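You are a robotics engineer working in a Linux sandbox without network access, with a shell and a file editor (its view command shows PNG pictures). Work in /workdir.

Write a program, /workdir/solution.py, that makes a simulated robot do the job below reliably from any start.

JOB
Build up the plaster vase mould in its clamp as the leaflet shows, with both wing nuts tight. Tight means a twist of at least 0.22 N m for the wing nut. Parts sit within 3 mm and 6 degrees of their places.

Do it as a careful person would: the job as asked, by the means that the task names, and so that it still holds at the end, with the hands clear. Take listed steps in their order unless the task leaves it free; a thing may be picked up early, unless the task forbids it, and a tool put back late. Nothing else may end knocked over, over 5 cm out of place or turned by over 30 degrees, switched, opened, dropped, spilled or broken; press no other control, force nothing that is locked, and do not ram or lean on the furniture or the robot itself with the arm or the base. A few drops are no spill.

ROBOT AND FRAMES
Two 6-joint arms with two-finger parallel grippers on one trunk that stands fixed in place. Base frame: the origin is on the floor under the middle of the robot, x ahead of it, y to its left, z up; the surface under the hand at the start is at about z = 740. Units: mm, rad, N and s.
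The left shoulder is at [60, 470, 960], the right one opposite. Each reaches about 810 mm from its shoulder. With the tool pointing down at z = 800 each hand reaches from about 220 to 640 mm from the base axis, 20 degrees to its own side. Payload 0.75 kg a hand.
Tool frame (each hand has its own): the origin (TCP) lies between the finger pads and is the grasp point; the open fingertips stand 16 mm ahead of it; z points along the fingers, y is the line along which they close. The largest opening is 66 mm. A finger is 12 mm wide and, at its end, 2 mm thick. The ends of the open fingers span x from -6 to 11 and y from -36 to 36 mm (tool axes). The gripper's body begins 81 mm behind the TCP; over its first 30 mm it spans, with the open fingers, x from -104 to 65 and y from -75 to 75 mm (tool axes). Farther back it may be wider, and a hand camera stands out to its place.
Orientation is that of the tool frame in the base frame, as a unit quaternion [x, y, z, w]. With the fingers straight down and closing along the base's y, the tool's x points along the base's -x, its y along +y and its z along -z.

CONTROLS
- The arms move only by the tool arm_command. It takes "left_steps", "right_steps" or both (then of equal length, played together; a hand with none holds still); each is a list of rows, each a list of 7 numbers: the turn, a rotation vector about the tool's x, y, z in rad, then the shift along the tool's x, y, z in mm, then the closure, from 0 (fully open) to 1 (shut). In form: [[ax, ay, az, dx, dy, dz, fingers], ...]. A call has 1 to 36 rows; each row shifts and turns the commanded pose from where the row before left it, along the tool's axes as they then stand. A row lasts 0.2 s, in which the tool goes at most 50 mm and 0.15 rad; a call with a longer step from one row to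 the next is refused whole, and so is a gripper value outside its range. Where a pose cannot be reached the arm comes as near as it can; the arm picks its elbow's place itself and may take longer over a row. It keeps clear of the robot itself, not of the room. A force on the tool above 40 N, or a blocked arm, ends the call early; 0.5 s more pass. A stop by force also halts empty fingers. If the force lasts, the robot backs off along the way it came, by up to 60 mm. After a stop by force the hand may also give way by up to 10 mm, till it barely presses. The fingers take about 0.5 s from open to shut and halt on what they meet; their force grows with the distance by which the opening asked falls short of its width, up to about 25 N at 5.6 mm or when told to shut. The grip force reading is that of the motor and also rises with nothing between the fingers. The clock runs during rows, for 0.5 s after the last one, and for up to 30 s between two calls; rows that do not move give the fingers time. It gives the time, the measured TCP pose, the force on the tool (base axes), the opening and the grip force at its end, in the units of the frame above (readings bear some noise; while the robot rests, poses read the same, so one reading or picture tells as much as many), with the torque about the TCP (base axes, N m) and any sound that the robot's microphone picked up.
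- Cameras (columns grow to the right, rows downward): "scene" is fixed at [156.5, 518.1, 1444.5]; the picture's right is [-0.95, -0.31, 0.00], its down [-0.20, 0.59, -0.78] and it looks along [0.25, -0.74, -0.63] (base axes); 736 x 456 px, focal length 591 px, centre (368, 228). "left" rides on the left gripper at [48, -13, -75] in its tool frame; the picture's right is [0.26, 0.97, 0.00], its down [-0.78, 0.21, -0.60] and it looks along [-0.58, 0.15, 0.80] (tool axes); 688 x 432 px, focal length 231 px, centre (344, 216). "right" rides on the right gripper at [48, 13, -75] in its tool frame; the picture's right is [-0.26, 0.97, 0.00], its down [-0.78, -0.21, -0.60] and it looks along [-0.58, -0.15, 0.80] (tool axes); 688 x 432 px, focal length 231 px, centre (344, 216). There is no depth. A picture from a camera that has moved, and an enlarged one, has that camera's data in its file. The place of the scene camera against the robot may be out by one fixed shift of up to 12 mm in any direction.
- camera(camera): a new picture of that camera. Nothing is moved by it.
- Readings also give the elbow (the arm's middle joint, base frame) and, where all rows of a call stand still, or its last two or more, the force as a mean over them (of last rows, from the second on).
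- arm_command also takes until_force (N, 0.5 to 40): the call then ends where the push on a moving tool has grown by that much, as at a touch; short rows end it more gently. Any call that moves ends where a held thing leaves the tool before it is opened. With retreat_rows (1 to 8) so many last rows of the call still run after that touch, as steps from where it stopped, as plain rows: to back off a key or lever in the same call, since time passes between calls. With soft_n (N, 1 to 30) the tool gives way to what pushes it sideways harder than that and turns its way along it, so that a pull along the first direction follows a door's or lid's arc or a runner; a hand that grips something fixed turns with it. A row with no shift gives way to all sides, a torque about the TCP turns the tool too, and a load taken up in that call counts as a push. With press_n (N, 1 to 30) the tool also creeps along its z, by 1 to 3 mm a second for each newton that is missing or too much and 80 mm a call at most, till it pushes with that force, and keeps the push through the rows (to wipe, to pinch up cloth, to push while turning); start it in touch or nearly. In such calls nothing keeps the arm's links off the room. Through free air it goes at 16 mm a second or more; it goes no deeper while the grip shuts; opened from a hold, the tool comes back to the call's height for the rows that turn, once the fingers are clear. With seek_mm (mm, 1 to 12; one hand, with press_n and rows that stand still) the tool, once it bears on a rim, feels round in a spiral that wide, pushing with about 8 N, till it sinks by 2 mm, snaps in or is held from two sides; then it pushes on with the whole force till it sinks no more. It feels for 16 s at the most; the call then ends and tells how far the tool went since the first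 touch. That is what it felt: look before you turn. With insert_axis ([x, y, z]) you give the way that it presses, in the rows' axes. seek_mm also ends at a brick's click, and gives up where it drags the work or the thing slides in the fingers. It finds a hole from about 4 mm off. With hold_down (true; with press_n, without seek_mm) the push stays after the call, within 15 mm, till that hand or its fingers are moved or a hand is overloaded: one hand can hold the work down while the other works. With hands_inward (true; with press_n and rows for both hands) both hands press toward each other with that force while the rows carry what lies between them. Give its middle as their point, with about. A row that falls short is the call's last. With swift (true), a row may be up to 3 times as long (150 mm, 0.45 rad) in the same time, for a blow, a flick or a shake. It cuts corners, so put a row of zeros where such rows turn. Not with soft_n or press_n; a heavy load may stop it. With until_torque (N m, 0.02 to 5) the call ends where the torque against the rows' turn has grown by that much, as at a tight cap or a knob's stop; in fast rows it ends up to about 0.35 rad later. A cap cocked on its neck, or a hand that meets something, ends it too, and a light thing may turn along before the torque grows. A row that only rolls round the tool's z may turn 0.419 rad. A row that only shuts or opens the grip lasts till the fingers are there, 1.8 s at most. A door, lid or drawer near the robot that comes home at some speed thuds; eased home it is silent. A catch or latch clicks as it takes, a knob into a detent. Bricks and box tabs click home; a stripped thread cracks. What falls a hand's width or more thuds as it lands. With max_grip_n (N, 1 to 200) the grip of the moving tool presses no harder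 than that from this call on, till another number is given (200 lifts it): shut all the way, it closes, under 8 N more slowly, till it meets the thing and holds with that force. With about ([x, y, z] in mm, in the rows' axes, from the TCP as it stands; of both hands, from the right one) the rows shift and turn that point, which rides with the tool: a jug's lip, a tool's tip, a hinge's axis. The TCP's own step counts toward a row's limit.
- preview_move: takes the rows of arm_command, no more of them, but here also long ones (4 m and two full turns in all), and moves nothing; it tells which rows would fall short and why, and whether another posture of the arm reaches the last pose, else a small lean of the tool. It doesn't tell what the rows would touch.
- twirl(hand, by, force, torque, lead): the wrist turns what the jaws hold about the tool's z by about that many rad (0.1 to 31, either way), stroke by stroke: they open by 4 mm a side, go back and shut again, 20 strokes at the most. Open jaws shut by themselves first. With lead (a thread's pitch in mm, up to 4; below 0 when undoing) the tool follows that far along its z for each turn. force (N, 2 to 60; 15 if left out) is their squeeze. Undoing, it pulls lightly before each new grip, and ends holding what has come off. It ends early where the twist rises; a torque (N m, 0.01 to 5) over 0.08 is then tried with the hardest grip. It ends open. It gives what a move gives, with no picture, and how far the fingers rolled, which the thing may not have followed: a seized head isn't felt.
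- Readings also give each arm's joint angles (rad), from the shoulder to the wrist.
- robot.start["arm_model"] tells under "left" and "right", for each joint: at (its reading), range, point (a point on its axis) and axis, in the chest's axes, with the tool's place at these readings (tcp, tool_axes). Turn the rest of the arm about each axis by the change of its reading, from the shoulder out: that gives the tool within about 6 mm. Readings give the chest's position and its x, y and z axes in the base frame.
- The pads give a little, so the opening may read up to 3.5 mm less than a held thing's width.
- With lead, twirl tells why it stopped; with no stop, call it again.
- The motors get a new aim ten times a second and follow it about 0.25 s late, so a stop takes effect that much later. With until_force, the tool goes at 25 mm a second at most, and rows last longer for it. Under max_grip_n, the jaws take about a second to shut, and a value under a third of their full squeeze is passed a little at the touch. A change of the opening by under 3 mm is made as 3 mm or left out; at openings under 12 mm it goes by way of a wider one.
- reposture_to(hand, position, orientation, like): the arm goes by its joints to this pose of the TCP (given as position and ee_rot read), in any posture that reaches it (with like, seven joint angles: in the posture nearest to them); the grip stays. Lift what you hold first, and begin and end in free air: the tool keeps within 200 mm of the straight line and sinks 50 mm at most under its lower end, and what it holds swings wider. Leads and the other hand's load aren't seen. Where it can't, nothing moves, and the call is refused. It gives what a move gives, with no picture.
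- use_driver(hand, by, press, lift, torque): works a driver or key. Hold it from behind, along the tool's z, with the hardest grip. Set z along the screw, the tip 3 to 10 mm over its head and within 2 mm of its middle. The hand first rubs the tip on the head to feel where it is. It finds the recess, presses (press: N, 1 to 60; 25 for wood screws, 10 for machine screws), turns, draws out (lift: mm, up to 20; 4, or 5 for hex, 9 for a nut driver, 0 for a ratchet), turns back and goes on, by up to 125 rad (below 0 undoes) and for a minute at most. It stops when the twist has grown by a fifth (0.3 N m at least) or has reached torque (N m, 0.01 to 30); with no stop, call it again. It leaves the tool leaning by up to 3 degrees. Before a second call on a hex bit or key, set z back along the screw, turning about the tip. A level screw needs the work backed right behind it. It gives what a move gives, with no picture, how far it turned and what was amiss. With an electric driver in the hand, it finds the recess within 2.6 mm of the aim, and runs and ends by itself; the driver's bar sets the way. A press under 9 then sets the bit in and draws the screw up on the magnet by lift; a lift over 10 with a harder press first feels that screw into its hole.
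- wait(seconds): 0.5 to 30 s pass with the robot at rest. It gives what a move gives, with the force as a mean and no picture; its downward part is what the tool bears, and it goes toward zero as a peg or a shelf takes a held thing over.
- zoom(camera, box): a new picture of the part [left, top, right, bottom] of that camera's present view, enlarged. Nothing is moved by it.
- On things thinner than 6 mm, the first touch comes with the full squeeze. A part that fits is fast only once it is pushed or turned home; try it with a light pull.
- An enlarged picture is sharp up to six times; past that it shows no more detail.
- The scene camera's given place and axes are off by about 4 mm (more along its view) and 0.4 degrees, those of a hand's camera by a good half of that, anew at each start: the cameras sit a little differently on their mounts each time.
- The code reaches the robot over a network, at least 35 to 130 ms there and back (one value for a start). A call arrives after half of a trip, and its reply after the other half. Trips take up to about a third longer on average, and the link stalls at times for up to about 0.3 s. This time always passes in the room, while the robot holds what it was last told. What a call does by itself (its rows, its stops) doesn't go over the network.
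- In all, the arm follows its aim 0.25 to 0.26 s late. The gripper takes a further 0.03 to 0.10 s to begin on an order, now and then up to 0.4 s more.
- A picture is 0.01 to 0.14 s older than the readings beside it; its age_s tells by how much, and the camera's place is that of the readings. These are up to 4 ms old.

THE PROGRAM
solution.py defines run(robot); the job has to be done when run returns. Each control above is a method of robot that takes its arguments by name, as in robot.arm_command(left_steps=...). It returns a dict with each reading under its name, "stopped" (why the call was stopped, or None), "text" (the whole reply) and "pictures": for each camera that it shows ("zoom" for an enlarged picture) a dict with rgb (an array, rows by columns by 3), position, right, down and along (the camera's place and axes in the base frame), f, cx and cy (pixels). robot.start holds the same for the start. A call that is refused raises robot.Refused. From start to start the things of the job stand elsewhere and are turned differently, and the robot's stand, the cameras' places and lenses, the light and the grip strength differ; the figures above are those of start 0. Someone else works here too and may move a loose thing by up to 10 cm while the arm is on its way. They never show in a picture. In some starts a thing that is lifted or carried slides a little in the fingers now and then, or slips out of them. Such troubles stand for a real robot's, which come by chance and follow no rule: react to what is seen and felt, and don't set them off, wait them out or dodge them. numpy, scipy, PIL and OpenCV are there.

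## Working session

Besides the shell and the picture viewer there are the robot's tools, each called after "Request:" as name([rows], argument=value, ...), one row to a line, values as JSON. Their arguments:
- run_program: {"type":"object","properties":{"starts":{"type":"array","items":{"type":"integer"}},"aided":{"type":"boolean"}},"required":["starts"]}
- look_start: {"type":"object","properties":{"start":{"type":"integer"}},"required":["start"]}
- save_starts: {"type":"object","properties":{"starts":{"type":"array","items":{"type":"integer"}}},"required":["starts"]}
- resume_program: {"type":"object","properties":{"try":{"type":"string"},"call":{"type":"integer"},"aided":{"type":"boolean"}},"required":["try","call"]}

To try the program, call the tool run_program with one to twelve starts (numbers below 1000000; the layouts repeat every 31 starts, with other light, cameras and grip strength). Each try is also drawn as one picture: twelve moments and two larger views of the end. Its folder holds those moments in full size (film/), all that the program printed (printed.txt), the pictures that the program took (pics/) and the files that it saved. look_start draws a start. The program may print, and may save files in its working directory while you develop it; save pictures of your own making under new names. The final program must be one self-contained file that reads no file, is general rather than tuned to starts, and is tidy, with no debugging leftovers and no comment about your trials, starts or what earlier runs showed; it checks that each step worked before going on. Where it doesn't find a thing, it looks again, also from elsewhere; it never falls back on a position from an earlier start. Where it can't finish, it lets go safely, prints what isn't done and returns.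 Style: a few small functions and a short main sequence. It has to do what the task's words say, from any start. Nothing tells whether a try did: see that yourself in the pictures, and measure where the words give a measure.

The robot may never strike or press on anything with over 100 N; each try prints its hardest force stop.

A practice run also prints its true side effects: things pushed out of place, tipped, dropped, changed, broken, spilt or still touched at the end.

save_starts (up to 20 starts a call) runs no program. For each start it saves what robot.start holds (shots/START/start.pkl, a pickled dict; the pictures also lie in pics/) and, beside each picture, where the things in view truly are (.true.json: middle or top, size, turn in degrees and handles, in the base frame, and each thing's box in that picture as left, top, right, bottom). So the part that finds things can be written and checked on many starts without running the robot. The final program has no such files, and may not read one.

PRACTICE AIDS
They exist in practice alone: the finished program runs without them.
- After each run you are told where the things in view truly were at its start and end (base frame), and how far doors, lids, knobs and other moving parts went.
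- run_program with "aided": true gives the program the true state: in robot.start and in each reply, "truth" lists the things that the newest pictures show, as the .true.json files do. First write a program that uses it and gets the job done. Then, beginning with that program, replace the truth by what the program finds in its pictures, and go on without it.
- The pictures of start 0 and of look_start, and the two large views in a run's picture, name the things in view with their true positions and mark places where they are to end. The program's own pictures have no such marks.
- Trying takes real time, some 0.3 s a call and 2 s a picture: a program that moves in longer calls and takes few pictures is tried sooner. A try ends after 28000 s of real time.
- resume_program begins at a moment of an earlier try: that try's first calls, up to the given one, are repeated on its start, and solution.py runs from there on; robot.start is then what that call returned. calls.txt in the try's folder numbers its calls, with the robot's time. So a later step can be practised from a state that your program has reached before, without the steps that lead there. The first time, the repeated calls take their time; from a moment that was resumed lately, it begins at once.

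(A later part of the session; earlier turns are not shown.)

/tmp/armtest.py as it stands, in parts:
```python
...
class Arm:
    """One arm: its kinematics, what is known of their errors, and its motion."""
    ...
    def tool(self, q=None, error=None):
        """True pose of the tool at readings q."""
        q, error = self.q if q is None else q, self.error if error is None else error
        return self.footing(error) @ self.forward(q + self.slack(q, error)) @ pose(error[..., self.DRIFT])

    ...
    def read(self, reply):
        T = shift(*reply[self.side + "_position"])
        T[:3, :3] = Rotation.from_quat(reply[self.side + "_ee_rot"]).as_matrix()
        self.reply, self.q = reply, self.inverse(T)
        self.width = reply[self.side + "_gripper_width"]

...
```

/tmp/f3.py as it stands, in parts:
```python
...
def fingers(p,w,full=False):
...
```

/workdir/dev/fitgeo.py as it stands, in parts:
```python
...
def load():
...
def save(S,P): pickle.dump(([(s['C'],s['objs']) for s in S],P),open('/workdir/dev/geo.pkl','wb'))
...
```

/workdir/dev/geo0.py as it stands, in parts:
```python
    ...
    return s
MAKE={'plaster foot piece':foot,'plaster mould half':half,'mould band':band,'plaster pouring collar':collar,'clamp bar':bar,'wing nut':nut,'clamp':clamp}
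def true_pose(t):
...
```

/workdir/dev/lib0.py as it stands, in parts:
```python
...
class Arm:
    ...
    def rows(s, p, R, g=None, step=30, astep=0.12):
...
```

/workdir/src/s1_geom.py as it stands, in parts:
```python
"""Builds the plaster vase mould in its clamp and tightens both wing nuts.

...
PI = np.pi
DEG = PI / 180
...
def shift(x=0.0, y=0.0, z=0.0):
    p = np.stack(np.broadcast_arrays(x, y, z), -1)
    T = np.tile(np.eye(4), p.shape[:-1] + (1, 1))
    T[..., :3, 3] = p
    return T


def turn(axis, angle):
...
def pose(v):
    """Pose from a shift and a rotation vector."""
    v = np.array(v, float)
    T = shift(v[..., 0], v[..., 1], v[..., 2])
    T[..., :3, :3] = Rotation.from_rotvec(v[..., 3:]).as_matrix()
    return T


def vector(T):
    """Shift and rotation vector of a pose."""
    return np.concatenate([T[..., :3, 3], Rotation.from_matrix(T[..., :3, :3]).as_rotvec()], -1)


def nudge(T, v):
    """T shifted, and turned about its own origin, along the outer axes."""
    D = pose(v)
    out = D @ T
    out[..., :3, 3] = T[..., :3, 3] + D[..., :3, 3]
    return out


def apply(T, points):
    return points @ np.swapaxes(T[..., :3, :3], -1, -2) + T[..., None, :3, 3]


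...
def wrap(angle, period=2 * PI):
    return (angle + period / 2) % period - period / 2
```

View /tmp/a.png

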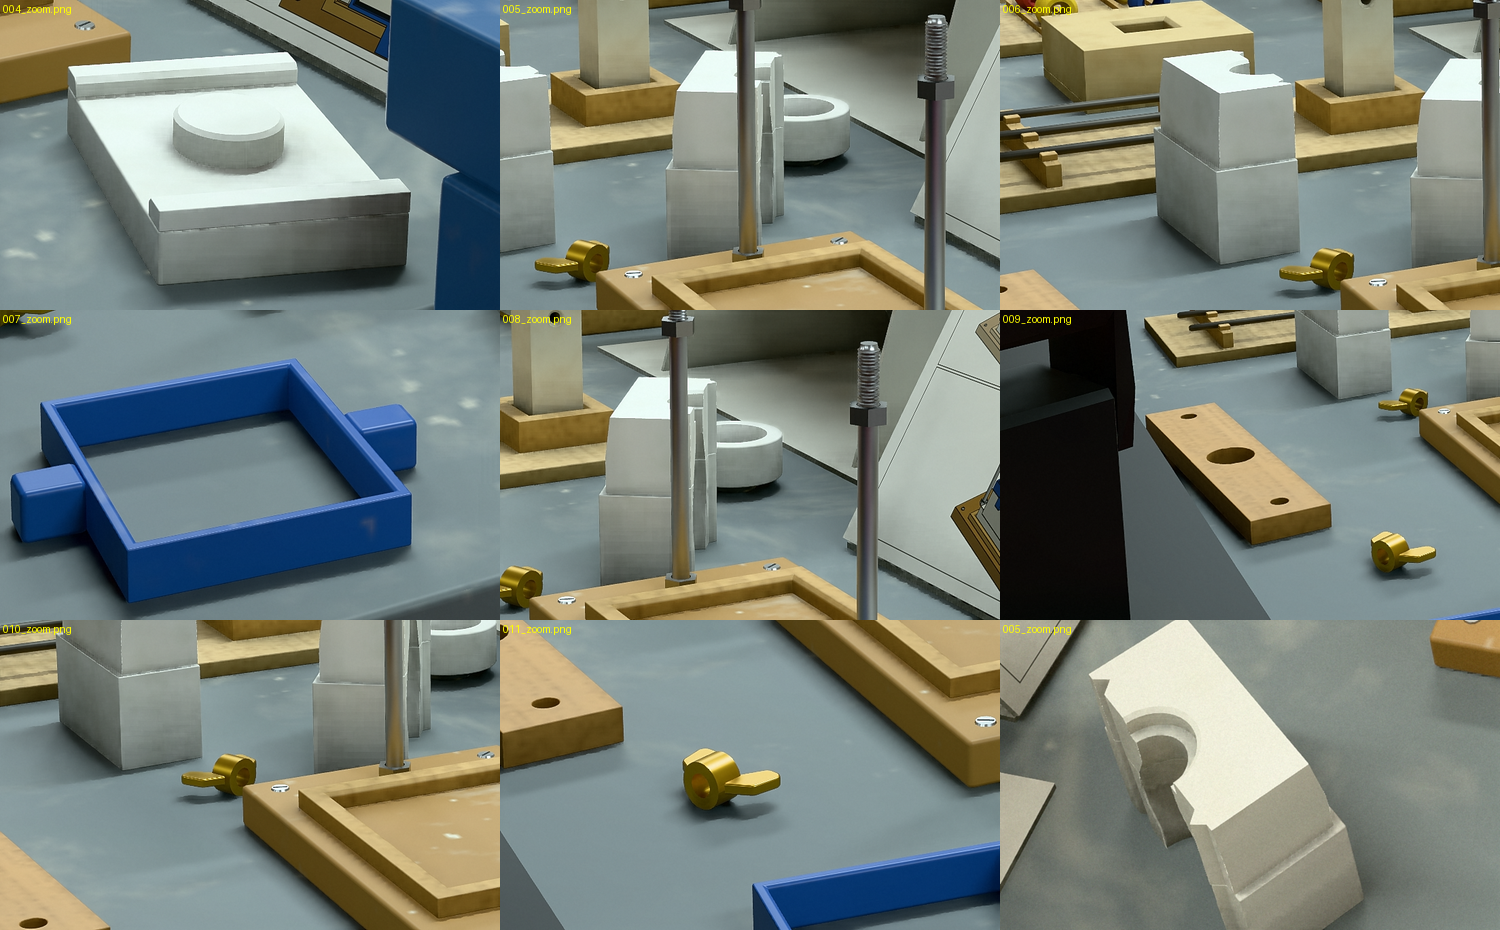

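```bash
cd /workdir && cat > src/s2_shapes.py <<'EOF'

# ----------------------------------------------------------------- shapes

def rect(x0, x1, y0, y1, z):
    return np.array([[x0, y0, z], [x1, y0, z], [x1, y1, z], [x0, y1, z]], float)


def box(a, b, z):
    return rect(-a, a, -b, b, z)


def ring(r, z, x=0, y=0, n=24):
    a = np.arange(n) * 2 * PI / n
    return np.c_[x + r * np.cos(a), y + r * np.sin(a), np.full(n, z)]


def sample(a, b, step):
    """Points along the segments from a to b, and the segment that each lies on."""
    counts = np.maximum(1, np.round(norm(b - a, axis=1) / step)).astype(int)
    i = np.repeat(np.arange(len(a)), counts)
    t = np.concatenate([(np.arange(c) + .5) / c for c in counts])
    return a[i] + t[:, None] * (b - a)[i], i


class Shape:
    """Edges for the cameras to match, and convex solids that hide and obstruct."""

    def __init__(self, colour=None):
        self.colour, self.edges, self.solids, self.wires = colour, [], [], []

    def outline(self, points, facing=(0, 0, 1), closed=True):
        """Edges drawn on a face."""
        points = np.array(points, float)
        pairs = list(zip(points, np.roll(points, -1, 0)))
        self.edges += [(a, b, facing, facing, True) for a, b in (pairs if closed else pairs[:-1])]

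    def block(self, low, high, edges="", solid=True):
        """The solid between two rings. edges names its Low, High and Side edges that show;
        a small letter stands for those that show only in outline."""
        middle = (low.mean(0) + high.mean(0)) / 2
        sides = np.cross(np.roll(low, -1, 0) - low, high - low)
        sides *= np.sign(((low - middle) * sides).sum(1))[:, None]
        up = np.tile(high.mean(0) - middle, (len(low), 1))
        kinds = {"l": (low, np.roll(low, -1, 0), sides, -up), "h": (high, np.roll(high, -1, 0), sides, up),
                 "s": (low, high, sides, np.roll(sides, 1, 0))}
        for letter in edges:
            self.edges += [(*edge, letter.isupper()) for edge in zip(*kinds[letter.lower()])]
        if solid:
            corners = np.vstack([low, high])
            planes = np.unique(ConvexHull(corners).equations.round(4), axis=0)
            self.solids.append((planes, middle, norm(corners - middle, axis=1).max()))
            self.wires += [sample(a, b, 7)[0] for a, b, _, _ in kinds.values()] + [corners]

    def done(self, step=2.0):
        self.wire = np.vstack(self.wires)
        self.middle = (self.wire.min(0) + self.wire.max(0)) / 2
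        self.radius = norm(self.wire - self.middle, axis=1).max()
        if self.edges:
            a, b, one, other, sharp = (np.array(column) for column in zip(*self.edges))
            points, i = sample(a, b, step)
            mixed = np.argsort(np.arange(len(i)) * .618034 % 1)
            i, self.points, self.step = i[mixed], points[mixed], step
            self.along = ((b - a) / norm(b - a, axis=1)[:, None])[i]
            self.faces, self.sharp = np.array([one[i], other[i]], float), sharp[i]
        return self

    def facing(self, eye, which=slice(None)):
        """Which edge points are turned towards an eye, or each of several."""
        one, other = (eye @ F.T > (F * self.points[which]).sum(1) for F in self.faces[:, which])
        return (one != other) | (one & self.sharp[which])

    def hides(self, points, eye, grow=-.15):
        hidden = np.zeros(len(points), bool)
        for planes, _, _ in self.solids:
            a, b = (p @ planes[:, :3].T + planes[:, 3] - grow for p in (points, eye))
            t = a / np.where(a == b, 1e-9, a - b)
            enter = np.where(a > 0, np.where(b > 0, 2, t), 0).max(1)
            hidden |= enter < np.where((a <= 0) & (b > 0), t, 1).min(1)
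        return hidden

    def gap(self, points, limit):
        """About the least distance of the points from the solids, if under limit."""
        points = points.reshape(-1, 3)
        points = points[((points - self.middle) ** 2).sum(1) < (self.radius + limit) ** 2]
        for planes, middle, radius in self.solids:
            near = points[((points - middle) ** 2).sum(1) < (radius + limit) ** 2]
            if len(near):
                limit = min(limit, (near @ planes[:, :3].T + planes[:, 3]).max(1).min())
        return limit


def clamp_shape():
    s = Shape("wood")
    s.block(box(104.1, 61.7, 0), box(104.1, 61.7, 17.5), "LHS")
    s.block(box(66.9, 51, 17.5), box(66.9, 51, 25.6), "LHS")
    s.outline(box(58.8, 43, 25.6))
    for x in (-ROD_X, ROD_X):
        s.block(ring(3.8, 24, x, n=12), ring(3.8, 132, x, n=12), "s")
        s.block(ring(3.7, 139, x, n=12), ring(3.7, ROD_TOP - .7, x, n=12), "hs")
        for z in (17.5, 132):
            s.block(ring(7.4, z, x, n=6), ring(7.4, z + 6.6, x, n=6), "LHs")
        for y in (-49.1, 49.1):
            s.outline(ring(3.8, 18.5, 92.2 * np.sign(x), y, 12))
    return s.done()


def foot_shape():
    s = Shape("plaster")
    s.block(box(56, 40, 0), box(56, 40, 17.4), "LS")
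    s.block(ring(18, 17.4), ring(18, 27.1), "LHs")
    for side in (-1, 1):
        s.block(rect(side * 44.7, side * 56, -40, 40, 17.4), rect(side * 45.7, side * 56, -40, 40, 24.4), "HS")
        s.outline([[-44.7, side * 40, 17.4], [44.7, side * 40, 17.4]], closed=False)
    return s.done()


def half_shape():
    s = Shape("plaster")
    levels = [(44, 40, 0), (44, 40, 44.4), (41.1, 37.2, 44.4), (41.1, 37.2, 61.5), (39.2, 35.2, 80)]
    for low, high, edges in ((0, 1, "LS"), (2, 3, "S"), (3, 4, "S")):
        s.block(*(rect(-x, x, 0, y, z) for x, y, z in (levels[low], levels[high])), edges, solid=low == 0)
    for side in (-1, 1):
        s.block(rect(side * 15, side * 40.5, 0, 36.6, 44), rect(side * 15, side * 39.2, 0, 35.2, 80))
    s.block(rect(-15, 15, 15, 36.6, 44), rect(-15, 15, 15, 35.2, 80))
    s.outline(rect(-44, 44, 0, 40, 44.4)[[1, 2, 3, 0]], closed=False)
    s.outline([*rect(-39.2, 39.2, 0, 35.2, 80)[[1, 2, 3, 0]], [-36.5, 0, 80], [-32.5, 4, 80], [-28.5, 0, 80],
               *ring(15.3, 79)[12::-1], [28.8, 0, 80], [32.5, -3.7, 80], [36.2, 0, 80]])
    s.outline([[32.5, -3.7, 0], [32.5, -3.7, 80]], (0, -1, 0), closed=False)
    return s.done()


def band_shape():
    s = Shape("blue")
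    s.block(box(45.6, 41.5, 0), box(45.6, 41.5, 16), "Lhs", solid=False)
    s.outline(box(42.5, 38.4, 16))
    s.outline(box(42.5, 38.4, 0))
    for side in (-1, 1):
        for wall in ((-45.6, 45.6, side * 38.4, side * 41.5), (side * 42.5, side * 45.6, -41.5, 41.5)):
            s.block(rect(*wall, 0), rect(*wall, 16))
        s.block(*(rect(-5.75, 5.75, side * 40.5, side * 61, z) for z in (0, 16)), "lhs")
    s.outline(box(45.6, 41.5, 16))
    return s.done()


def collar_shape():
    s = Shape("plaster")
    s.block(ring(27.05, 4.5, n=36), ring(27.05, 29, n=36), "LHs")
    s.block(ring(14.5, 0), ring(14.5, 4.5), "ls")
    s.outline(ring(19, 29))
    return s.done()


def bar_shape():
    s = Shape("wood")
    s.block(box(100, 23, 0), box(100, 23, 14), "LHS")
    for r, x in ((5, -ROD_X), (14, 0), (5, ROD_X)):
        s.outline(ring(r, 14, x))
        s.outline(ring(r, 0, x), (0, 0, -1))
    return s.done()


def nut_shape():
    s = Shape("brass")
    s.block(ring(8.45, 0), ring(8.45, 11), "lhs")
    s.outline(ring(4.3, 11, n=12))
    s.outline(ring(4.3, 0, n=12), (0, 0, -1))
    wing = (7.5, 3), (17.3, 8.3), (19.1, 18.1), (17.6, 20.6), (12.3, 20.3), (7.25, 11.6)
    for side in (-1, 1):
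        s.block(*(np.array([[side * x, y, z] for x, z in wing]) for y in (-1.8, 1.8)), "lhs")
    return s.done(1.0)


def hand_shape(opening, fingers_only=False):
    """The gripper in its tool frame."""
    s = Shape()
    levels = [(-1.7, 8, 0, 1.8, 16.44), (-16.1, 16.1, 4, 19.9, -24), (-23.5, 19, 4.5, 25, -36),
              (-29, 28, 5.5, 26.5, -46), (-29, 28, 5.5, 26.5, -56), (-20, 20, 3, 26.5, -76)]
    for side in (-1, 1):
        rings = [rect(x0, x1, side * (opening / 2 + y0), side * (opening / 2 + y1), z) for x0, x1, y0, y1, z in levels]
        for k in range(len(rings) - 1):
            s.block(rings[k], rings[k + 1], "" if k else "ls")
    if not fingers_only:
        for x0, x1, y, z0, z1 in ((-25, 30, 77, -75, -100), (-45, 45, 42, -100, -240),
                                  (-110, -45, 24, -97, -150), (40, 68, 30, -68, -110)):
            s.block(rect(x0, x1, -y, y, z0), rect(x0, x1, -y, y, z1))
    return s.done(1.0)


ROD_X, ROD_TOP = 82.0, 162.0

EOF
cat > src/s4_vision.py <<'EOF'

# ----------------------------------------------------------------- vision

class View:
    """One picture, prepared for matching edges."""

    def __init__(self, picture):
        self.f, self.centre = picture["f"], np.array([picture["cx"], picture["cy"]]) - .5
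        self.rgb = cv2.GaussianBlur(np.asarray(picture["rgb"], np.float32), (0, 0), .7) + 4
        self.image = 16 * np.sqrt(self.rgb)
        self.size = np.array(self.rgb.shape[1::-1])
        smooth = cv2.GaussianBlur(self.image, (0, 0), .8).clip(0, 255).astype(np.uint8)
        gx, gy = (cv2.Sobel(smooth, cv2.CV_32F, *d) for d in ((1, 0), (0, 1)))
        slope = np.arctan2(2 * (gx * gy).sum(2), (gx * gx - gy * gy).sum(2)) / 2 + PI / 2
        edge = cv2.Canny(smooth, 16, 28, L2gradient=True) > 0
        self.distance = np.array([cv2.distanceTransform(
            np.uint8(~(edge & (abs(wrap(slope - k * PI / 8, PI)) < .3))), cv2.DIST_L2, 3) for k in range(8)])

    def project(self, points):
        return self.f * points[..., :2] / np.maximum(points[..., 2:], 1) + self.centre

    def inside(self, pixels):
        return ((pixels > 3) & (pixels < self.size - 4)).all(-1)

    def index(self, pixels):
        return tuple(np.moveaxis(np.clip(pixels + .5, 0, self.size - 1).astype(int), -1, 0)[::-1])

    def trace(self, shape, M, which):
        """Pixels of some edge points of a shape at camera poses M, and the edges' directions there."""
        pixels = self.project(apply(M, shape.points[which]))
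        return pixels, self.project(apply(M, shape.points[which] + shape.along[which])) - pixels

    def closeness(self, shape, M, which, blur):
        """For each pose and edge point: from 0 to 1, how near an edge of the same direction lies."""
        pixels, along = self.trace(shape, M, which)
        slope = np.round(np.arctan2(along[..., 1], along[..., 0]) * 8 / PI).astype(int) % 8
        return self.inside(pixels) / (1 + (self.distance[(slope, *self.index(pixels))] / blur) ** 2)

    def match(self, shape, M, which, reach):
        """For each edge point: how many pixels off the nearest clear edge lies, how clear it is,
        and how that offset changes as the shape moves."""
        pixels, along = self.trace(shape, M, which)
        spacing = norm(along, axis=1) + 1e-9
        along /= spacing[:, None]
        normal = along[:, ::-1] * [1, -1]
        k = np.arange(-reach - 1.5, reach + 1.6, .5)
        across = pixels[:, None] + k[:, None] * normal[:, None]
        profile = sum(cv2.remap(self.image, np.float32(across + s * along[:, None]), None, cv2.INTER_LINEAR,
                                borderMode=cv2.BORDER_REPLICATE) for s in (-1.5, 0, 1.5)) / 3
        step = norm(profile[:, 2:] - profile[:, :-2], axis=2) / 3 ** .5
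        before, here, after, k = step[:, :-2], step[:, 1:-1], step[:, 2:], k[2:-2]
        merit = (here >= after) * (here > before) * (here > 2) * np.sqrt(np.minimum(here, 25))
        merit = merit * np.exp(-.5 * (k / (.6 * reach)) ** 2)
        best = np.arange(len(pixels)), merit.argmax(1)
        a, b, c = before[best], here[best], after[best]
        offset = k[best[1]] + .5 * np.clip(.5 * (a - c) / np.minimum(a - 2 * b + c, -1e-6), -1, 1)
        weight = (merit[best] > 0) * np.sqrt(np.minimum(b, 12) / 12) * np.minimum(1, spacing * shape.step / 4)
        P = apply(M, shape.points[which])
        pull = np.c_[normal, -(normal * P[:, :2]).sum(1) / P[:, 2]] * self.f / P[:, 2:] @ M[:3, :3]
        return offset, weight, np.c_[pull, np.cross(shape.points[which], pull)]


def visible(view, shape, M, blockers):
    """Edge points of a shape that the picture shows. blockers are (shape, camera pose, margin)."""
    points = apply(M, shape.points)
    which = np.flatnonzero(shape.facing(inv(M)[:3, 3]) & (points[:, 2] > 20) & view.inside(view.project(points)))
    for other, N, margin in [(shape, M, -.15), *blockers]:
        back = inv(N)
        which = which[~other.hides(apply(back, points[which]), back[:3, 3], margin)]
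    return which


def climb(view, shape, M, root, which):
    """Coarse search among the poses M @ pose(root @ u), with u of unit spread. Returns the best u."""
    random, best = np.random.default_rng(0), np.zeros((1, 6))
    pixels = view.trace(shape, M @ pose(np.vstack([np.zeros(6), root.T])), which[:60])[0]
    spread = np.sqrt(((pixels[1:] - pixels[0]) ** 2).sum((0, 2)).mean())
    width = 1.0
    while spread * width > 1.5:
        count = int(np.clip(150 * spread * width, 300, 4000))
        u = np.vstack([best, best[random.integers(len(best), size=count)] + width * random.normal(size=(count, 6))])
        score = view.closeness(shape, M @ pose(u @ root.T), which[:120], 1 + spread * width / 5).mean(1)
        best = u[np.argsort(.004 * (u * u).sum(1) - score)[:12]]
        width /= 2
    return best[0]


def fit(view, shape, M, covariance, blockers):
    """Fits a shape, thought to lie at camera pose M. Returns the information matrix and vector
    for its offset from M, the fitted pose and the share of its edges found; or None if out of sight."""
    which = visible(view, shape, M, blockers)
    if len(which) < 25:
        return None
    root = np.linalg.cholesky(covariance + 1e-12 * np.eye(6))
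    u = climb(view, shape, M, root, which)
    for reach in (4, 3, 2.5, 2, 2):
        found = M @ pose(root @ u)
        if reach in (4, 2.5):
            which = visible(view, shape, found, blockers)
            if len(which) < 25:
                return None
        offset, weight, J = view.match(shape, found, which, reach)
        support = np.mean((weight > 0) & (abs(offset) < 1.2))
        weight = weight / (1 + (offset / (.35 * reach)) ** 2) ** 2 / .5 ** 2
        H = J.T * weight @ J
        b = J.T @ (weight * offset) + H @ root @ u
        u = np.linalg.solve(root.T @ H @ root + np.eye(6), root.T @ b)
    trust = inv(np.eye(6) + H * np.repeat([.15, .0015], 3) ** 2)
    return trust @ H, trust @ b, M @ pose(root @ u), support

EOF
cp /tmp/armtest.py src/s3_arm.py
cat > /tmp/t.py <<'EOF'
import pickle,sys,time
for f in ('s1_geom','s2_shapes','s3_arm','s4_vision'): exec(open(f'/workdir/src/{f}.py').read())
np.set_printoptions(precision=2,suppress=True,linewidth=200)
t=time.time()
SH={'clamp':clamp_shape(),'plaster foot piece':foot_shape(),'plaster mould half':half_shape(),'mould band':band_shape(),'plaster pouring collar':collar_shape(),'clamp bar':bar_shape(),'wing nut':nut_shape(),'hand':hand_shape(66)}
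print(time.time()-t,{k:(len(s.points),len(s.wire),len(s.solids)) for k,s in SH.items()})
L=pickle.load(open('/workdir/runs/008_start4/log.pkl','rb'))[1][0]
print({k:v for k,v in L[4].items() if k!='rgb'}); print({k:v for k,v in L[5].items() if k!='rgb'})
t=time.time(); v=View(L[4]); print(time.time()-t)
from PIL import Image
L=pickle.load(open('/workdir/runs/009_start17/log.pkl','rb'))['pics']; L2=pickle.load(open('/workdir/runs/009_start7/log.pkl','rb'))['pics']
Image.fromarray(np.vstack([np.hstack([p[3]['rgb'],np.repeat(np.uint8(255*(View(p[3]).distance.min(0)>0))[...,None],3,2)]) for p in (L[0],L2[4])])).save('/tmp/a.png')
EOF
export OMP_NUM_THREADS=1 OPENBLAS_NUM_THREADS=1; python3 /tmp/t.py
```

```text
0.07736396789550781 {'clamp': (3288, 1100, 10), 'plaster foot piece': (746, 368, 4), 'plaster mould half': (540, 288, 4), 'mould band': (1072, 352, 6), 'plaster pouring collar': (720, 408, 2), 'clamp bar': (712, 160, 1), 'wing nut': (648, 208, 3), 'hand': (400, 1062, 14)}
{'position': array([ 380.3, -138.1, 1089.1]), 'right': array([ 0.23,  0.97, -0.08]), 'down': array([ 0.93, -0.2 ,  0.3 ]), 'along': array([ 0.27, -0.14, -0.95]), 'f': 231.3, 'cx': 344.0, 'cy': 216.0, 'age_s': 0.026}
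{'position': array([ 380.3, -138.1, 1089.1]), 'right': array([ 0.23,  0.97, -0.08]), 'down': array([ 0.93, -0.2 ,  0.3 ]), 'along': array([ 0.27, -0.14, -0.95]), 'f': 691.8, 'cx': 344.0, 'cy': 347.6, 'age_s': 0.023}
0.20874857902526855
```

View /tmp/a.png

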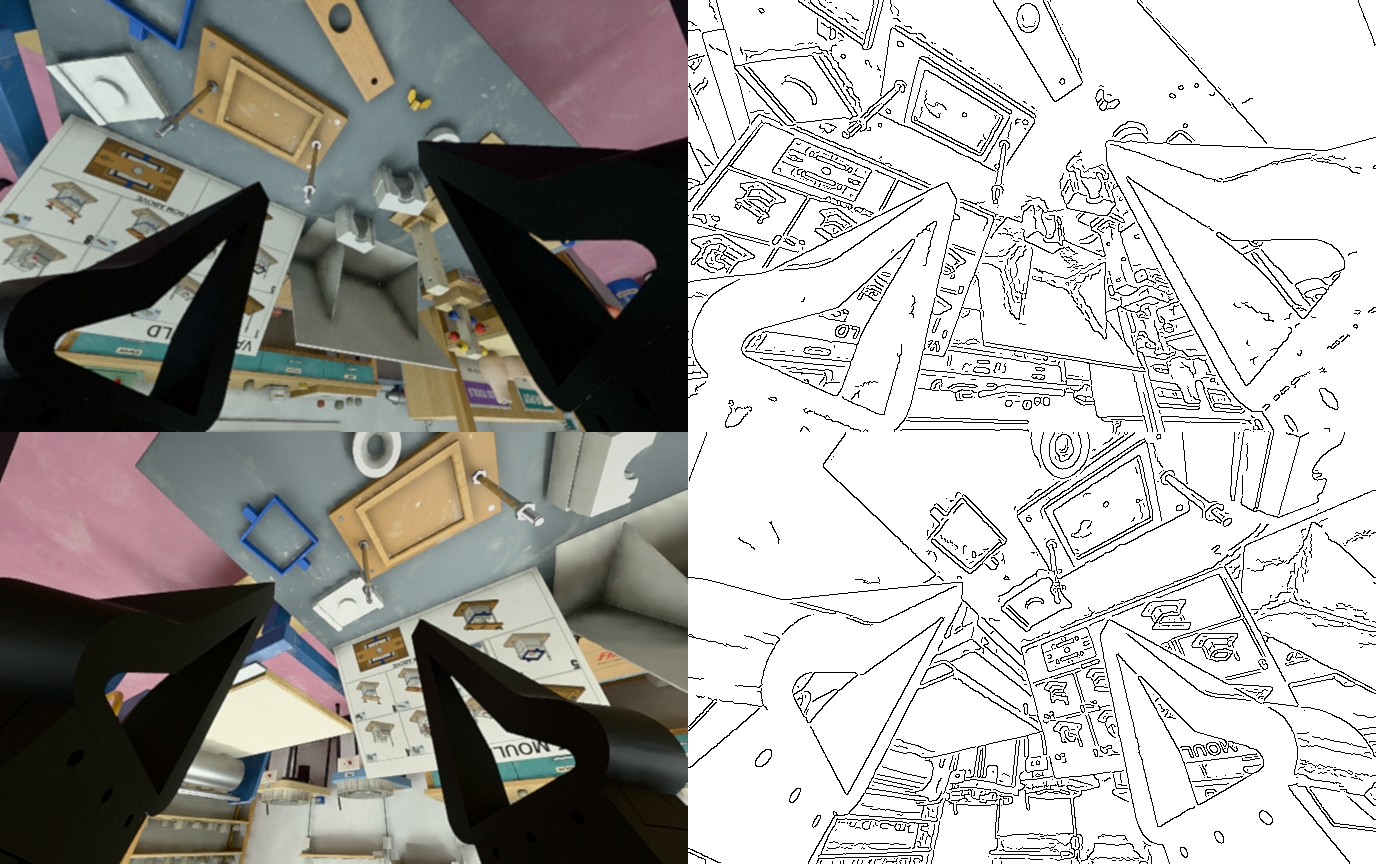

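```bash
cd /workdir && cat > src/s5_world.py <<'EOF'

# ------------------------------------------------------------------ world

class Thing:
    """A part. Its pose is in the base frame, or in its holder's tool frame; None while it is lost."""

    def __init__(self, name, shape):
        self.name, self.shape = name, shape
        self.pose = self.holder = self.slot = None
        self.support = 0.0


class World:
    """What is known of the arms and the things, with one covariance for all of it."""

    def __init__(self, robot):
        self.robot = robot
        self.arms = [Arm(robot, side) for side in ("right", "left")]
        self.clamp, self.foot = Thing("clamp", clamp_shape()), Thing("foot piece", foot_shape())
        self.halves = [Thing("mould half", half_shape()) for _ in range(2)]
        self.band, self.collar = Thing("band", band_shape()), Thing("collar", collar_shape())
        self.bar, self.nuts = Thing("bar", bar_shape()), [Thing("wing nut", nut_shape()) for _ in range(2)]
        self.things = [self.clamp, self.bar, self.band, self.foot, *self.halves, self.collar, *self.nuts]
        self.fingers = Thing("fingers", None)
        start = 0
        for item in [*self.arms, *self.things, self.fingers]:
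            item.slot = np.arange(start, start + (len(Arm.SPREAD) if item in self.arms else 6))
            start += len(item.slot)
        self.covariance = np.diag(np.r_[Arm.SPREAD, Arm.SPREAD, np.zeros(start - 2 * len(Arm.SPREAD))] ** 2)
        self.last = {arm: arm.tool() for arm in self.arms}

    def put(self, thing, T, spread, holder=None):
        """Takes a thing to be at T, give or take spread (mm along, degrees about the outer axes)."""
        thing.pose, thing.holder = T, holder
        self.covariance[thing.slot, :] = self.covariance[:, thing.slot] = 0
        self.loosen(thing, spread)

    def loosen(self, thing, spread):
        self.covariance[thing.slot, thing.slot] += (np.array(spread) * np.repeat([1, DEG], 3)) ** 2

    def where(self, thing):
        return thing.holder.tool() @ thing.pose if thing.holder else thing.pose

    def camera(self, arm):
        return arm.tool() @ arm.lens @ pose(arm.error[Arm.MOUNT])

    def relative(self, arm, thing):
        """A thing's pose before an arm's camera, and how it changes with the filter's state."""
        slots = np.r_[arm.slot, thing.slot]
        steps = 1e-5 * np.eye(len(slots) + 1, len(slots), -1)
        error = arm.error + steps[:, :-6]
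        camera = arm.lens @ pose(error[:, Arm.MOUNT])
        M = inv(camera if thing.holder else arm.tool(error=error) @ camera) @ nudge(thing.pose, steps[:, -6:])
        G = np.zeros((6, len(self.covariance)))
        G[:, slots] = vector(inv(M[0]) @ M[1:]).T / 1e-5
        return M[0], G

    def blockers(self, arm, but=None):
        back = inv(self.camera(arm))
        found = [(t.shape, back @ self.where(t), .5) for t in self.things if t.pose is not None and t is not but]
        return found if but is self.fingers else [(hand_shape(arm.width, True), back @ arm.tool(), 1.5), *found]

    def measure(self, arm, view, thing):
        """Fits one thing in a picture and, if it is there, learns from it. None if it is out of sight."""
        M, G = self.relative(arm, thing)
        P = self.covariance
        result = fit(view, thing.shape, M, G @ P @ G.T, self.blockers(arm, thing))
        if result is None:
            return None
        H, b, _, thing.support = result
        if thing.support < .5:
            return False
        gain = P @ G.T @ inv(np.eye(6) + H @ G @ P @ G.T)
        P = P - gain @ H @ G @ P
        self.covariance, change = (P + P.T) / 2, gain @ b
        for other in self.arms:
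            other.error += change[other.slot]
        for other in self.things:
            if other.pose is not None:
                other.pose = nudge(other.pose, change[other.slot])
        return True

    def moved(self, arm):
        """Lets the local part of an arm's error fade with the way since its last picture."""
        v = vector(inv(self.last[arm]) @ arm.tool())
        keep, slot = np.exp(-.05 - (norm(v[:3]) + 150 * norm(v[3:])) / 200), arm.slot[Arm.DRIFT]
        arm.error[Arm.DRIFT] *= keep
        self.covariance[slot, :] *= keep
        self.covariance[:, slot] *= keep
        self.covariance[slot, slot] += (1 - keep ** 2) * Arm.SPREAD[Arm.DRIFT] ** 2
        self.last[arm] = arm.tool()

    def see(self, arm, view):
        """Measures all that should be in a picture. Returns for each thing whether it was there."""
        seen = {}
        if not arm.held:
            self.fingers.shape = hand_shape(arm.width, True)
            self.put(self.fingers, np.eye(4), [.1, .1, .1, .05, .05, .05], arm)
            seen[self.fingers] = self.measure(arm, view, self.fingers)
        for thing in self.things:
            if thing.pose is not None and thing.holder in (None, arm):
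                seen[thing] = self.measure(arm, view, thing)
        return seen

EOF
cat > dev/off.py <<'EOF'
import pickle,sys,time,glob,os
from PIL import Image
for f in sorted(glob.glob('/workdir/src/s[0-9]*.py')): exec(compile(open(f).read(),f,'exec'))
exec(open('/workdir/dev/truth.py').read())
np.set_printoptions(precision=2,suppress=True,linewidth=200)
class Rb:
    def __init__(s,start): s.start=start
def overlay(w,arm,pic,scale=1,extra=()):
    v=View(pic); im=cv2.resize(np.asarray(pic['rgb']),None,fx=scale,fy=scale,interpolation=cv2.INTER_CUBIC)
    for t in [*w.things,w.fingers]:
        if t.pose is None or t.holder not in (None,arm): continue
        M=w.relative(arm,t)[0]; i=visible(v,t.shape,M,w.blockers(arm,t))
        for u in (v.project(apply(M,t.shape.points[i]))+.5)*scale-.5: cv2.circle(im,(int(u[0]*8),int(u[1]*8)),4,(255,0,0),-1,cv2.LINE_AA,3)
    return im
def grid(ims,out,cols=2):
    ims=list(ims)+[ims[0]*0]*(-len(ims)%cols)
    Image.fromarray(np.vstack([np.hstack(ims[i:i+cols]) for i in range(0,len(ims),cols)])).save(out)
EOF
cat > dev/truth.py <<'EOF'
NAMES={'plaster foot piece':'foot piece','plaster mould half':'mould half','mould band':'band','plaster pouring collar':'collar','clamp bar':'bar','wing nut':'wing nut'}
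def true_pose(t):
    x,y,z=t['centre']; T=shift(x,y,740)@turn(Z,t['yaw']*DEG)
    if t['name']=='plaster mould half': T=T@shift(0,-18,0)
    if t['name']=='wing nut': T=T@shift(0,10.5,8.45)@turn(X,PI/2)
    return T
def true_layout(st):
    c,T=pickle.load(open('/workdir/dev/lay.pkl','rb'))[st%31]
    return [('clamp',shift(*c,740)@turn(Z,PI/2))]+[(NAMES[t['name']],true_pose(t)) for t in T if t['name'] in NAMES]
def put_truth(w,st,spread=(.4,.4,.1,.05,.05,.4)):
    L=true_layout(st)
    for t in w.things:
        k=[i for i,(n,_) in enumerate(L) if n==t.name]
        if k: w.put(t,L.pop(k[0])[1],spread)
        else: print('missing',st,t.name)
EOF
cat > /tmp/t.py <<'EOF'
exec(open('/workdir/dev/off.py').read())
ims=[]; C={}
for st in map(int,sys.argv[1:]):
    L=pickle.load(open(f'/workdir/runs/009_start{st}/log.pkl','rb')); w=World(Rb(L['start'])); put_truth(w,st); t0=time.time(); rows=[]
    for side,q,width,pic in L['pics']:
        arm=w.arms[side=='left']; arm.q,arm.width=q,width; v=View(pic); w.moved(arm); T0=arm.tool()
        seen=w.see(arm,v); d=vector(inv(T0)@arm.tool())
        rows.append(' '.join('%3d%s'%(100*t.support,' ' if s else '!') if s is not None else '  - ' for t,s in seen.items())+'  %4.1f %4.1f'%(norm(d[:3]),norm(d[3:])/DEG))
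        if len(ims)<4: ims.append(overlay(w,arm,pic))
        C.setdefault(st,[]).append((side,q,width,w.camera(arm),arm.tool(),[t.pose for t in w.things]))
    print(st,round(time.time()-t0,1),[a.error[Arm.MOUNT][:3] for a in w.arms]); print('\n'.join(a+'   |'+b for a,b in zip(rows[:4],rows[4:])))
pickle.dump(C,open('/tmp/cams.pkl','wb'))
grid(ims,'/tmp/a.png')
EOF
export OMP_NUM_THREADS=1 OPENBLAS_NUM_THREADS=1; python3 /tmp/t.py 17 1 3 5 6 7 9 10 11 12 14 19
```

```text
17 5.4 [array([2.32, 0.45, 5.19]), array([-0.6 ,  1.36,  5.35])]
100   91   95   81   65   77   91  100   88    -    3.5  3.7   |100   91   92    -   83   88   87   96   95   80    1.8  1.4
100   95   91   64   69    -    -   73   93   85    1.0  0.3   |100    -  100    -    -   80   79   90  100    -    0.4  0.5
100   88    -   87   78   59   89    -    -    -    1.7  0.3   |100   88    -    -   91   85   91  100    -    -    1.4  0.3
100   87   73   84   77   78   77    -    -   95    0.7  0.2   |100   92    -   66   72   88   83   93  100    -    1.5  0.2
1 4.2 [array([ 0.15, -1.54, -0.68]), array([ 0.18, -1.16, -0.92])]
 99   92   99    -   79   83   91   94   92   83    3.7  2.8   | 99   92  100   68   84   92   93    -   88    -    2.1  0.6
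100   92   96   87   86    -   97   86   93   69    1.9  0.4   | 99   94   99   99    -   85   82  100    -  100    1.1  0.4
 97   86    -    -   88   83    -    -   98    -    1.2  0.3   | 98   86    -    -   77   81   91    -   83    -    0.9  0.1
 97   93   99   99   90   89   89    -   96    -    1.0  0.2   | 99   92   97    -   79   83   84   97   90   86    0.9  0.1
3 3.9 [array([-0.97,  1.  ,  6.51]), array([ 0.45, -1.74, -2.16])]
100   90   95    -   73   83   87   90   59   93    7.7  3.5   |100   97  100   87   87   93   90    -    -   95    3.3  3.0
100   92   94   68   82    -  100    -    -   93    3.2  0.8   |100   96   99   92    -   87   92  100   95   92    1.6  0.4
 98   84    -    -   81   96    -    -    -    -    3.4  0.4   | 99   90    -    -   81   89   94    -    -    -    1.5  0.2
 96   93   83   97   80   85   91    -    -    -    1.3  0.2   | 97   96  100    -   82   87   91   98   88    -    0.7  0.3
5 4.1 [array([-2.08,  0.08,  0.78]), array([0.63, 0.26, 0.53])]
100   95   81    -   86   80   91   90   85   93    5.3  2.2   |100   93  100   75   91   89    -   87    -   92    1.4  2.1
100   89   98   92   87    -   98    -    -    -    2.5  0.2   |100   89   96   92   78   80   82   95   93    -    1.6  0.1
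100   98    -    -   89    -    -   82    -   93    1.8  0.3   |100   96    -    -   71   85    -   94    -   86    0.7  0.2
 99   98   95   90   77   82    -   93    -   95    0.7  0.3   | 98   96   80    -   87   84   87   89    -   90    1.6  0.2
6 4.2 [array([-0.11, -1.55, -3.53]), array([ 1.39,  2.6 , -0.06])]
100   98  100    -   81   90   93   96   95   96    2.9  3.1   | 99   95  100   87   85   85   94    -   83   95    4.3  2.5
100   96   98   84   89   94   95   89    -    -    3.6  0.2   |100   98   99   91    -   92   90  100   88    -    1.5  0.4
100   92    -   95   95    -    -    -   89   90    0.5  0.2   |100   91    -    -   80    -   91    -   94   93    0.8  0.1
 99   97   99   97   93   96   87    -   96   89    1.1  0.2   | 99   96  100    -   85    -   90   97   98   94    1.5  0.0
7 4.5 [array([ 1.18, -0.64,  6.6 ]), array([-1.99, -1.92, -2.92])]
100   82   95   92   82   90    -   91    -   88    2.3  0.8   | 99   93    -   74   86   97    -  100    -    -   10.0  4.3
 99   97   90   91   71    -    -   82    -   87    2.7  0.3   |100   91   98   84    -   88   94   87   90   94    3.6  0.2
100   90    -   90   80    -    -    -    -    -    0.6  0.2   |100   82    -    -   72   85    -    -   92    -    1.9  0.3
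 99   91    -   86   71   81    -    -    -    -    1.9  0.1   | 98   92   79  100   75   85    -   85   97   97    1.6  0.2
9 6.0 [array([0.43, 0.69, 0.09]), array([ 0.79, -0.38, -3.83])]
100   95   98    -   87   90   87   85   85    -    6.8  3.6   | 99   88    -   97   81   94   89    -    -    -    3.3  2.3
100   96  100   94   91    -    -    -   86    -    3.8  0.3   |100   96  100   99  100   86   89   93  100   95    0.6  0.3
100  100    -    -   83    -    -    -    -    -    1.4  0.4   | 99   98    -    -   89   94   86    -    -    -    1.3  0.2
100   98   96   90   75   93   95    -    -    -    1.2  0.4   | 99   97   99    -   81   88   91  100   95    -    0.7  0.3
10 5.2 [array([-2.86,  1.2 , -2.96]), array([-1.83,  0.58, -4.08])]
100   95  100   96   88   91    -   94    -   97    4.8  1.5   | 99   97  100   84   84   97    -    -    -    -    7.7  5.4
100   96   99   90   89    -    -   79    -   90    1.2  0.2   | 99   93   87   95    -   93   94   92   98   98    3.7  0.2
 99   91    -  100   91   95    -    -    -    -    0.9  0.3   | 98   88    -    -   78   92   95    -    -    -    1.4  0.0
 97   95   98   97   80   91   91    -    -    -    1.4  0.2   | 96   96  100    -   84   90   92  100    -   97    1.2  0.3
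11 4.9 [array([-1.15, -0.12, -1.05]), array([-0.43, -0.4 ,  2.64])]
100   96    -    -   84   77   95   92   85    -   10.1  3.2   |100   92   93   83   70   94   93    -    -   93    3.0  2.0
100   93   95   99   78   89    -    -    -   93    2.2  0.2   |100   89   92   97   88   87    -   99   96    -    1.3  0.4
100   99    -    -   81    -   98    -    -    -    2.8  0.3   |100   88    -    -   80   82   94    -    -    -    0.8  0.1
100   97   99   99   85    -   95    -    -    -    1.5  0.4   | 99   96   99    -   78   98   92   97    -    -    1.2  0.2
12 6.0 [array([1.  , 1.58, 1.74]), array([ 0.72, -0.75,  3.68])]
100   96   99   98   90   72   87   94   79   92    8.8  4.7   | 99   94   99   86   81   80   90    -   94   85    2.4  5.8
100   93   98   78   97    -   94    -   88   89    4.3  0.6   |100   94   80    -   81   82   84  100    -    -    2.3  0.2
 98   89    -   95   88    -    -    -   91   92    2.1  0.3   |100   91    -    -    -   96    -    -   91   88    1.2  0.1
 98   94   98   94   93   77    -    -   92   92    1.4  0.3   | 99   96  100    -   82   88   86  100   90   90    0.9  0.2
14 5.7 [array([0.34, 1.52, 1.89]), array([-1.92, -1.25,  1.64])]
100   85   98    -   84   75   95   96   95   70   11.4  3.1   | 99   96   96   80   96   30!  87    -   91   97    9.9  2.8
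100   93   99   94   88    -   98   80    -    -    8.4  1.0   |100   87   84  100   78   80   86  100    -   96    3.3  0.4
100   95    -    -   86    -    -    -   91   71    2.2  0.2   |100   96    -    -    -   85  100    -   89   97    2.4  0.4
100   97   98   99   93   93    -    -   95   93    1.8  0.4   | 99   98   99    -   98   86   94   98   94   97    0.8  0.3
19 5.9 [array([-0.65, -1.13,  2.39]), array([-0.  , -0.61,  3.45])]
100   91   98    -   81   90   87   90   92   54    5.2  3.4   | 99   96  100   88   81   91   94    -   94    -    3.7  2.7
100   97   96   93   74    -    -    -   96   93    0.9  0.3   |100   92   91   91    -   86   84   94   91   91    1.3  0.1
 99   87    -    -   84   87    -    -    -    -    2.1  0.3   |100   86    -    -   77   84   91    -    -    -    0.4  0.1
 96   94    -   93   80   90   85    -    -   98    1.5  0.1   | 99   96   95    -   83   95   88    -    -    -    0.7  0.1
```

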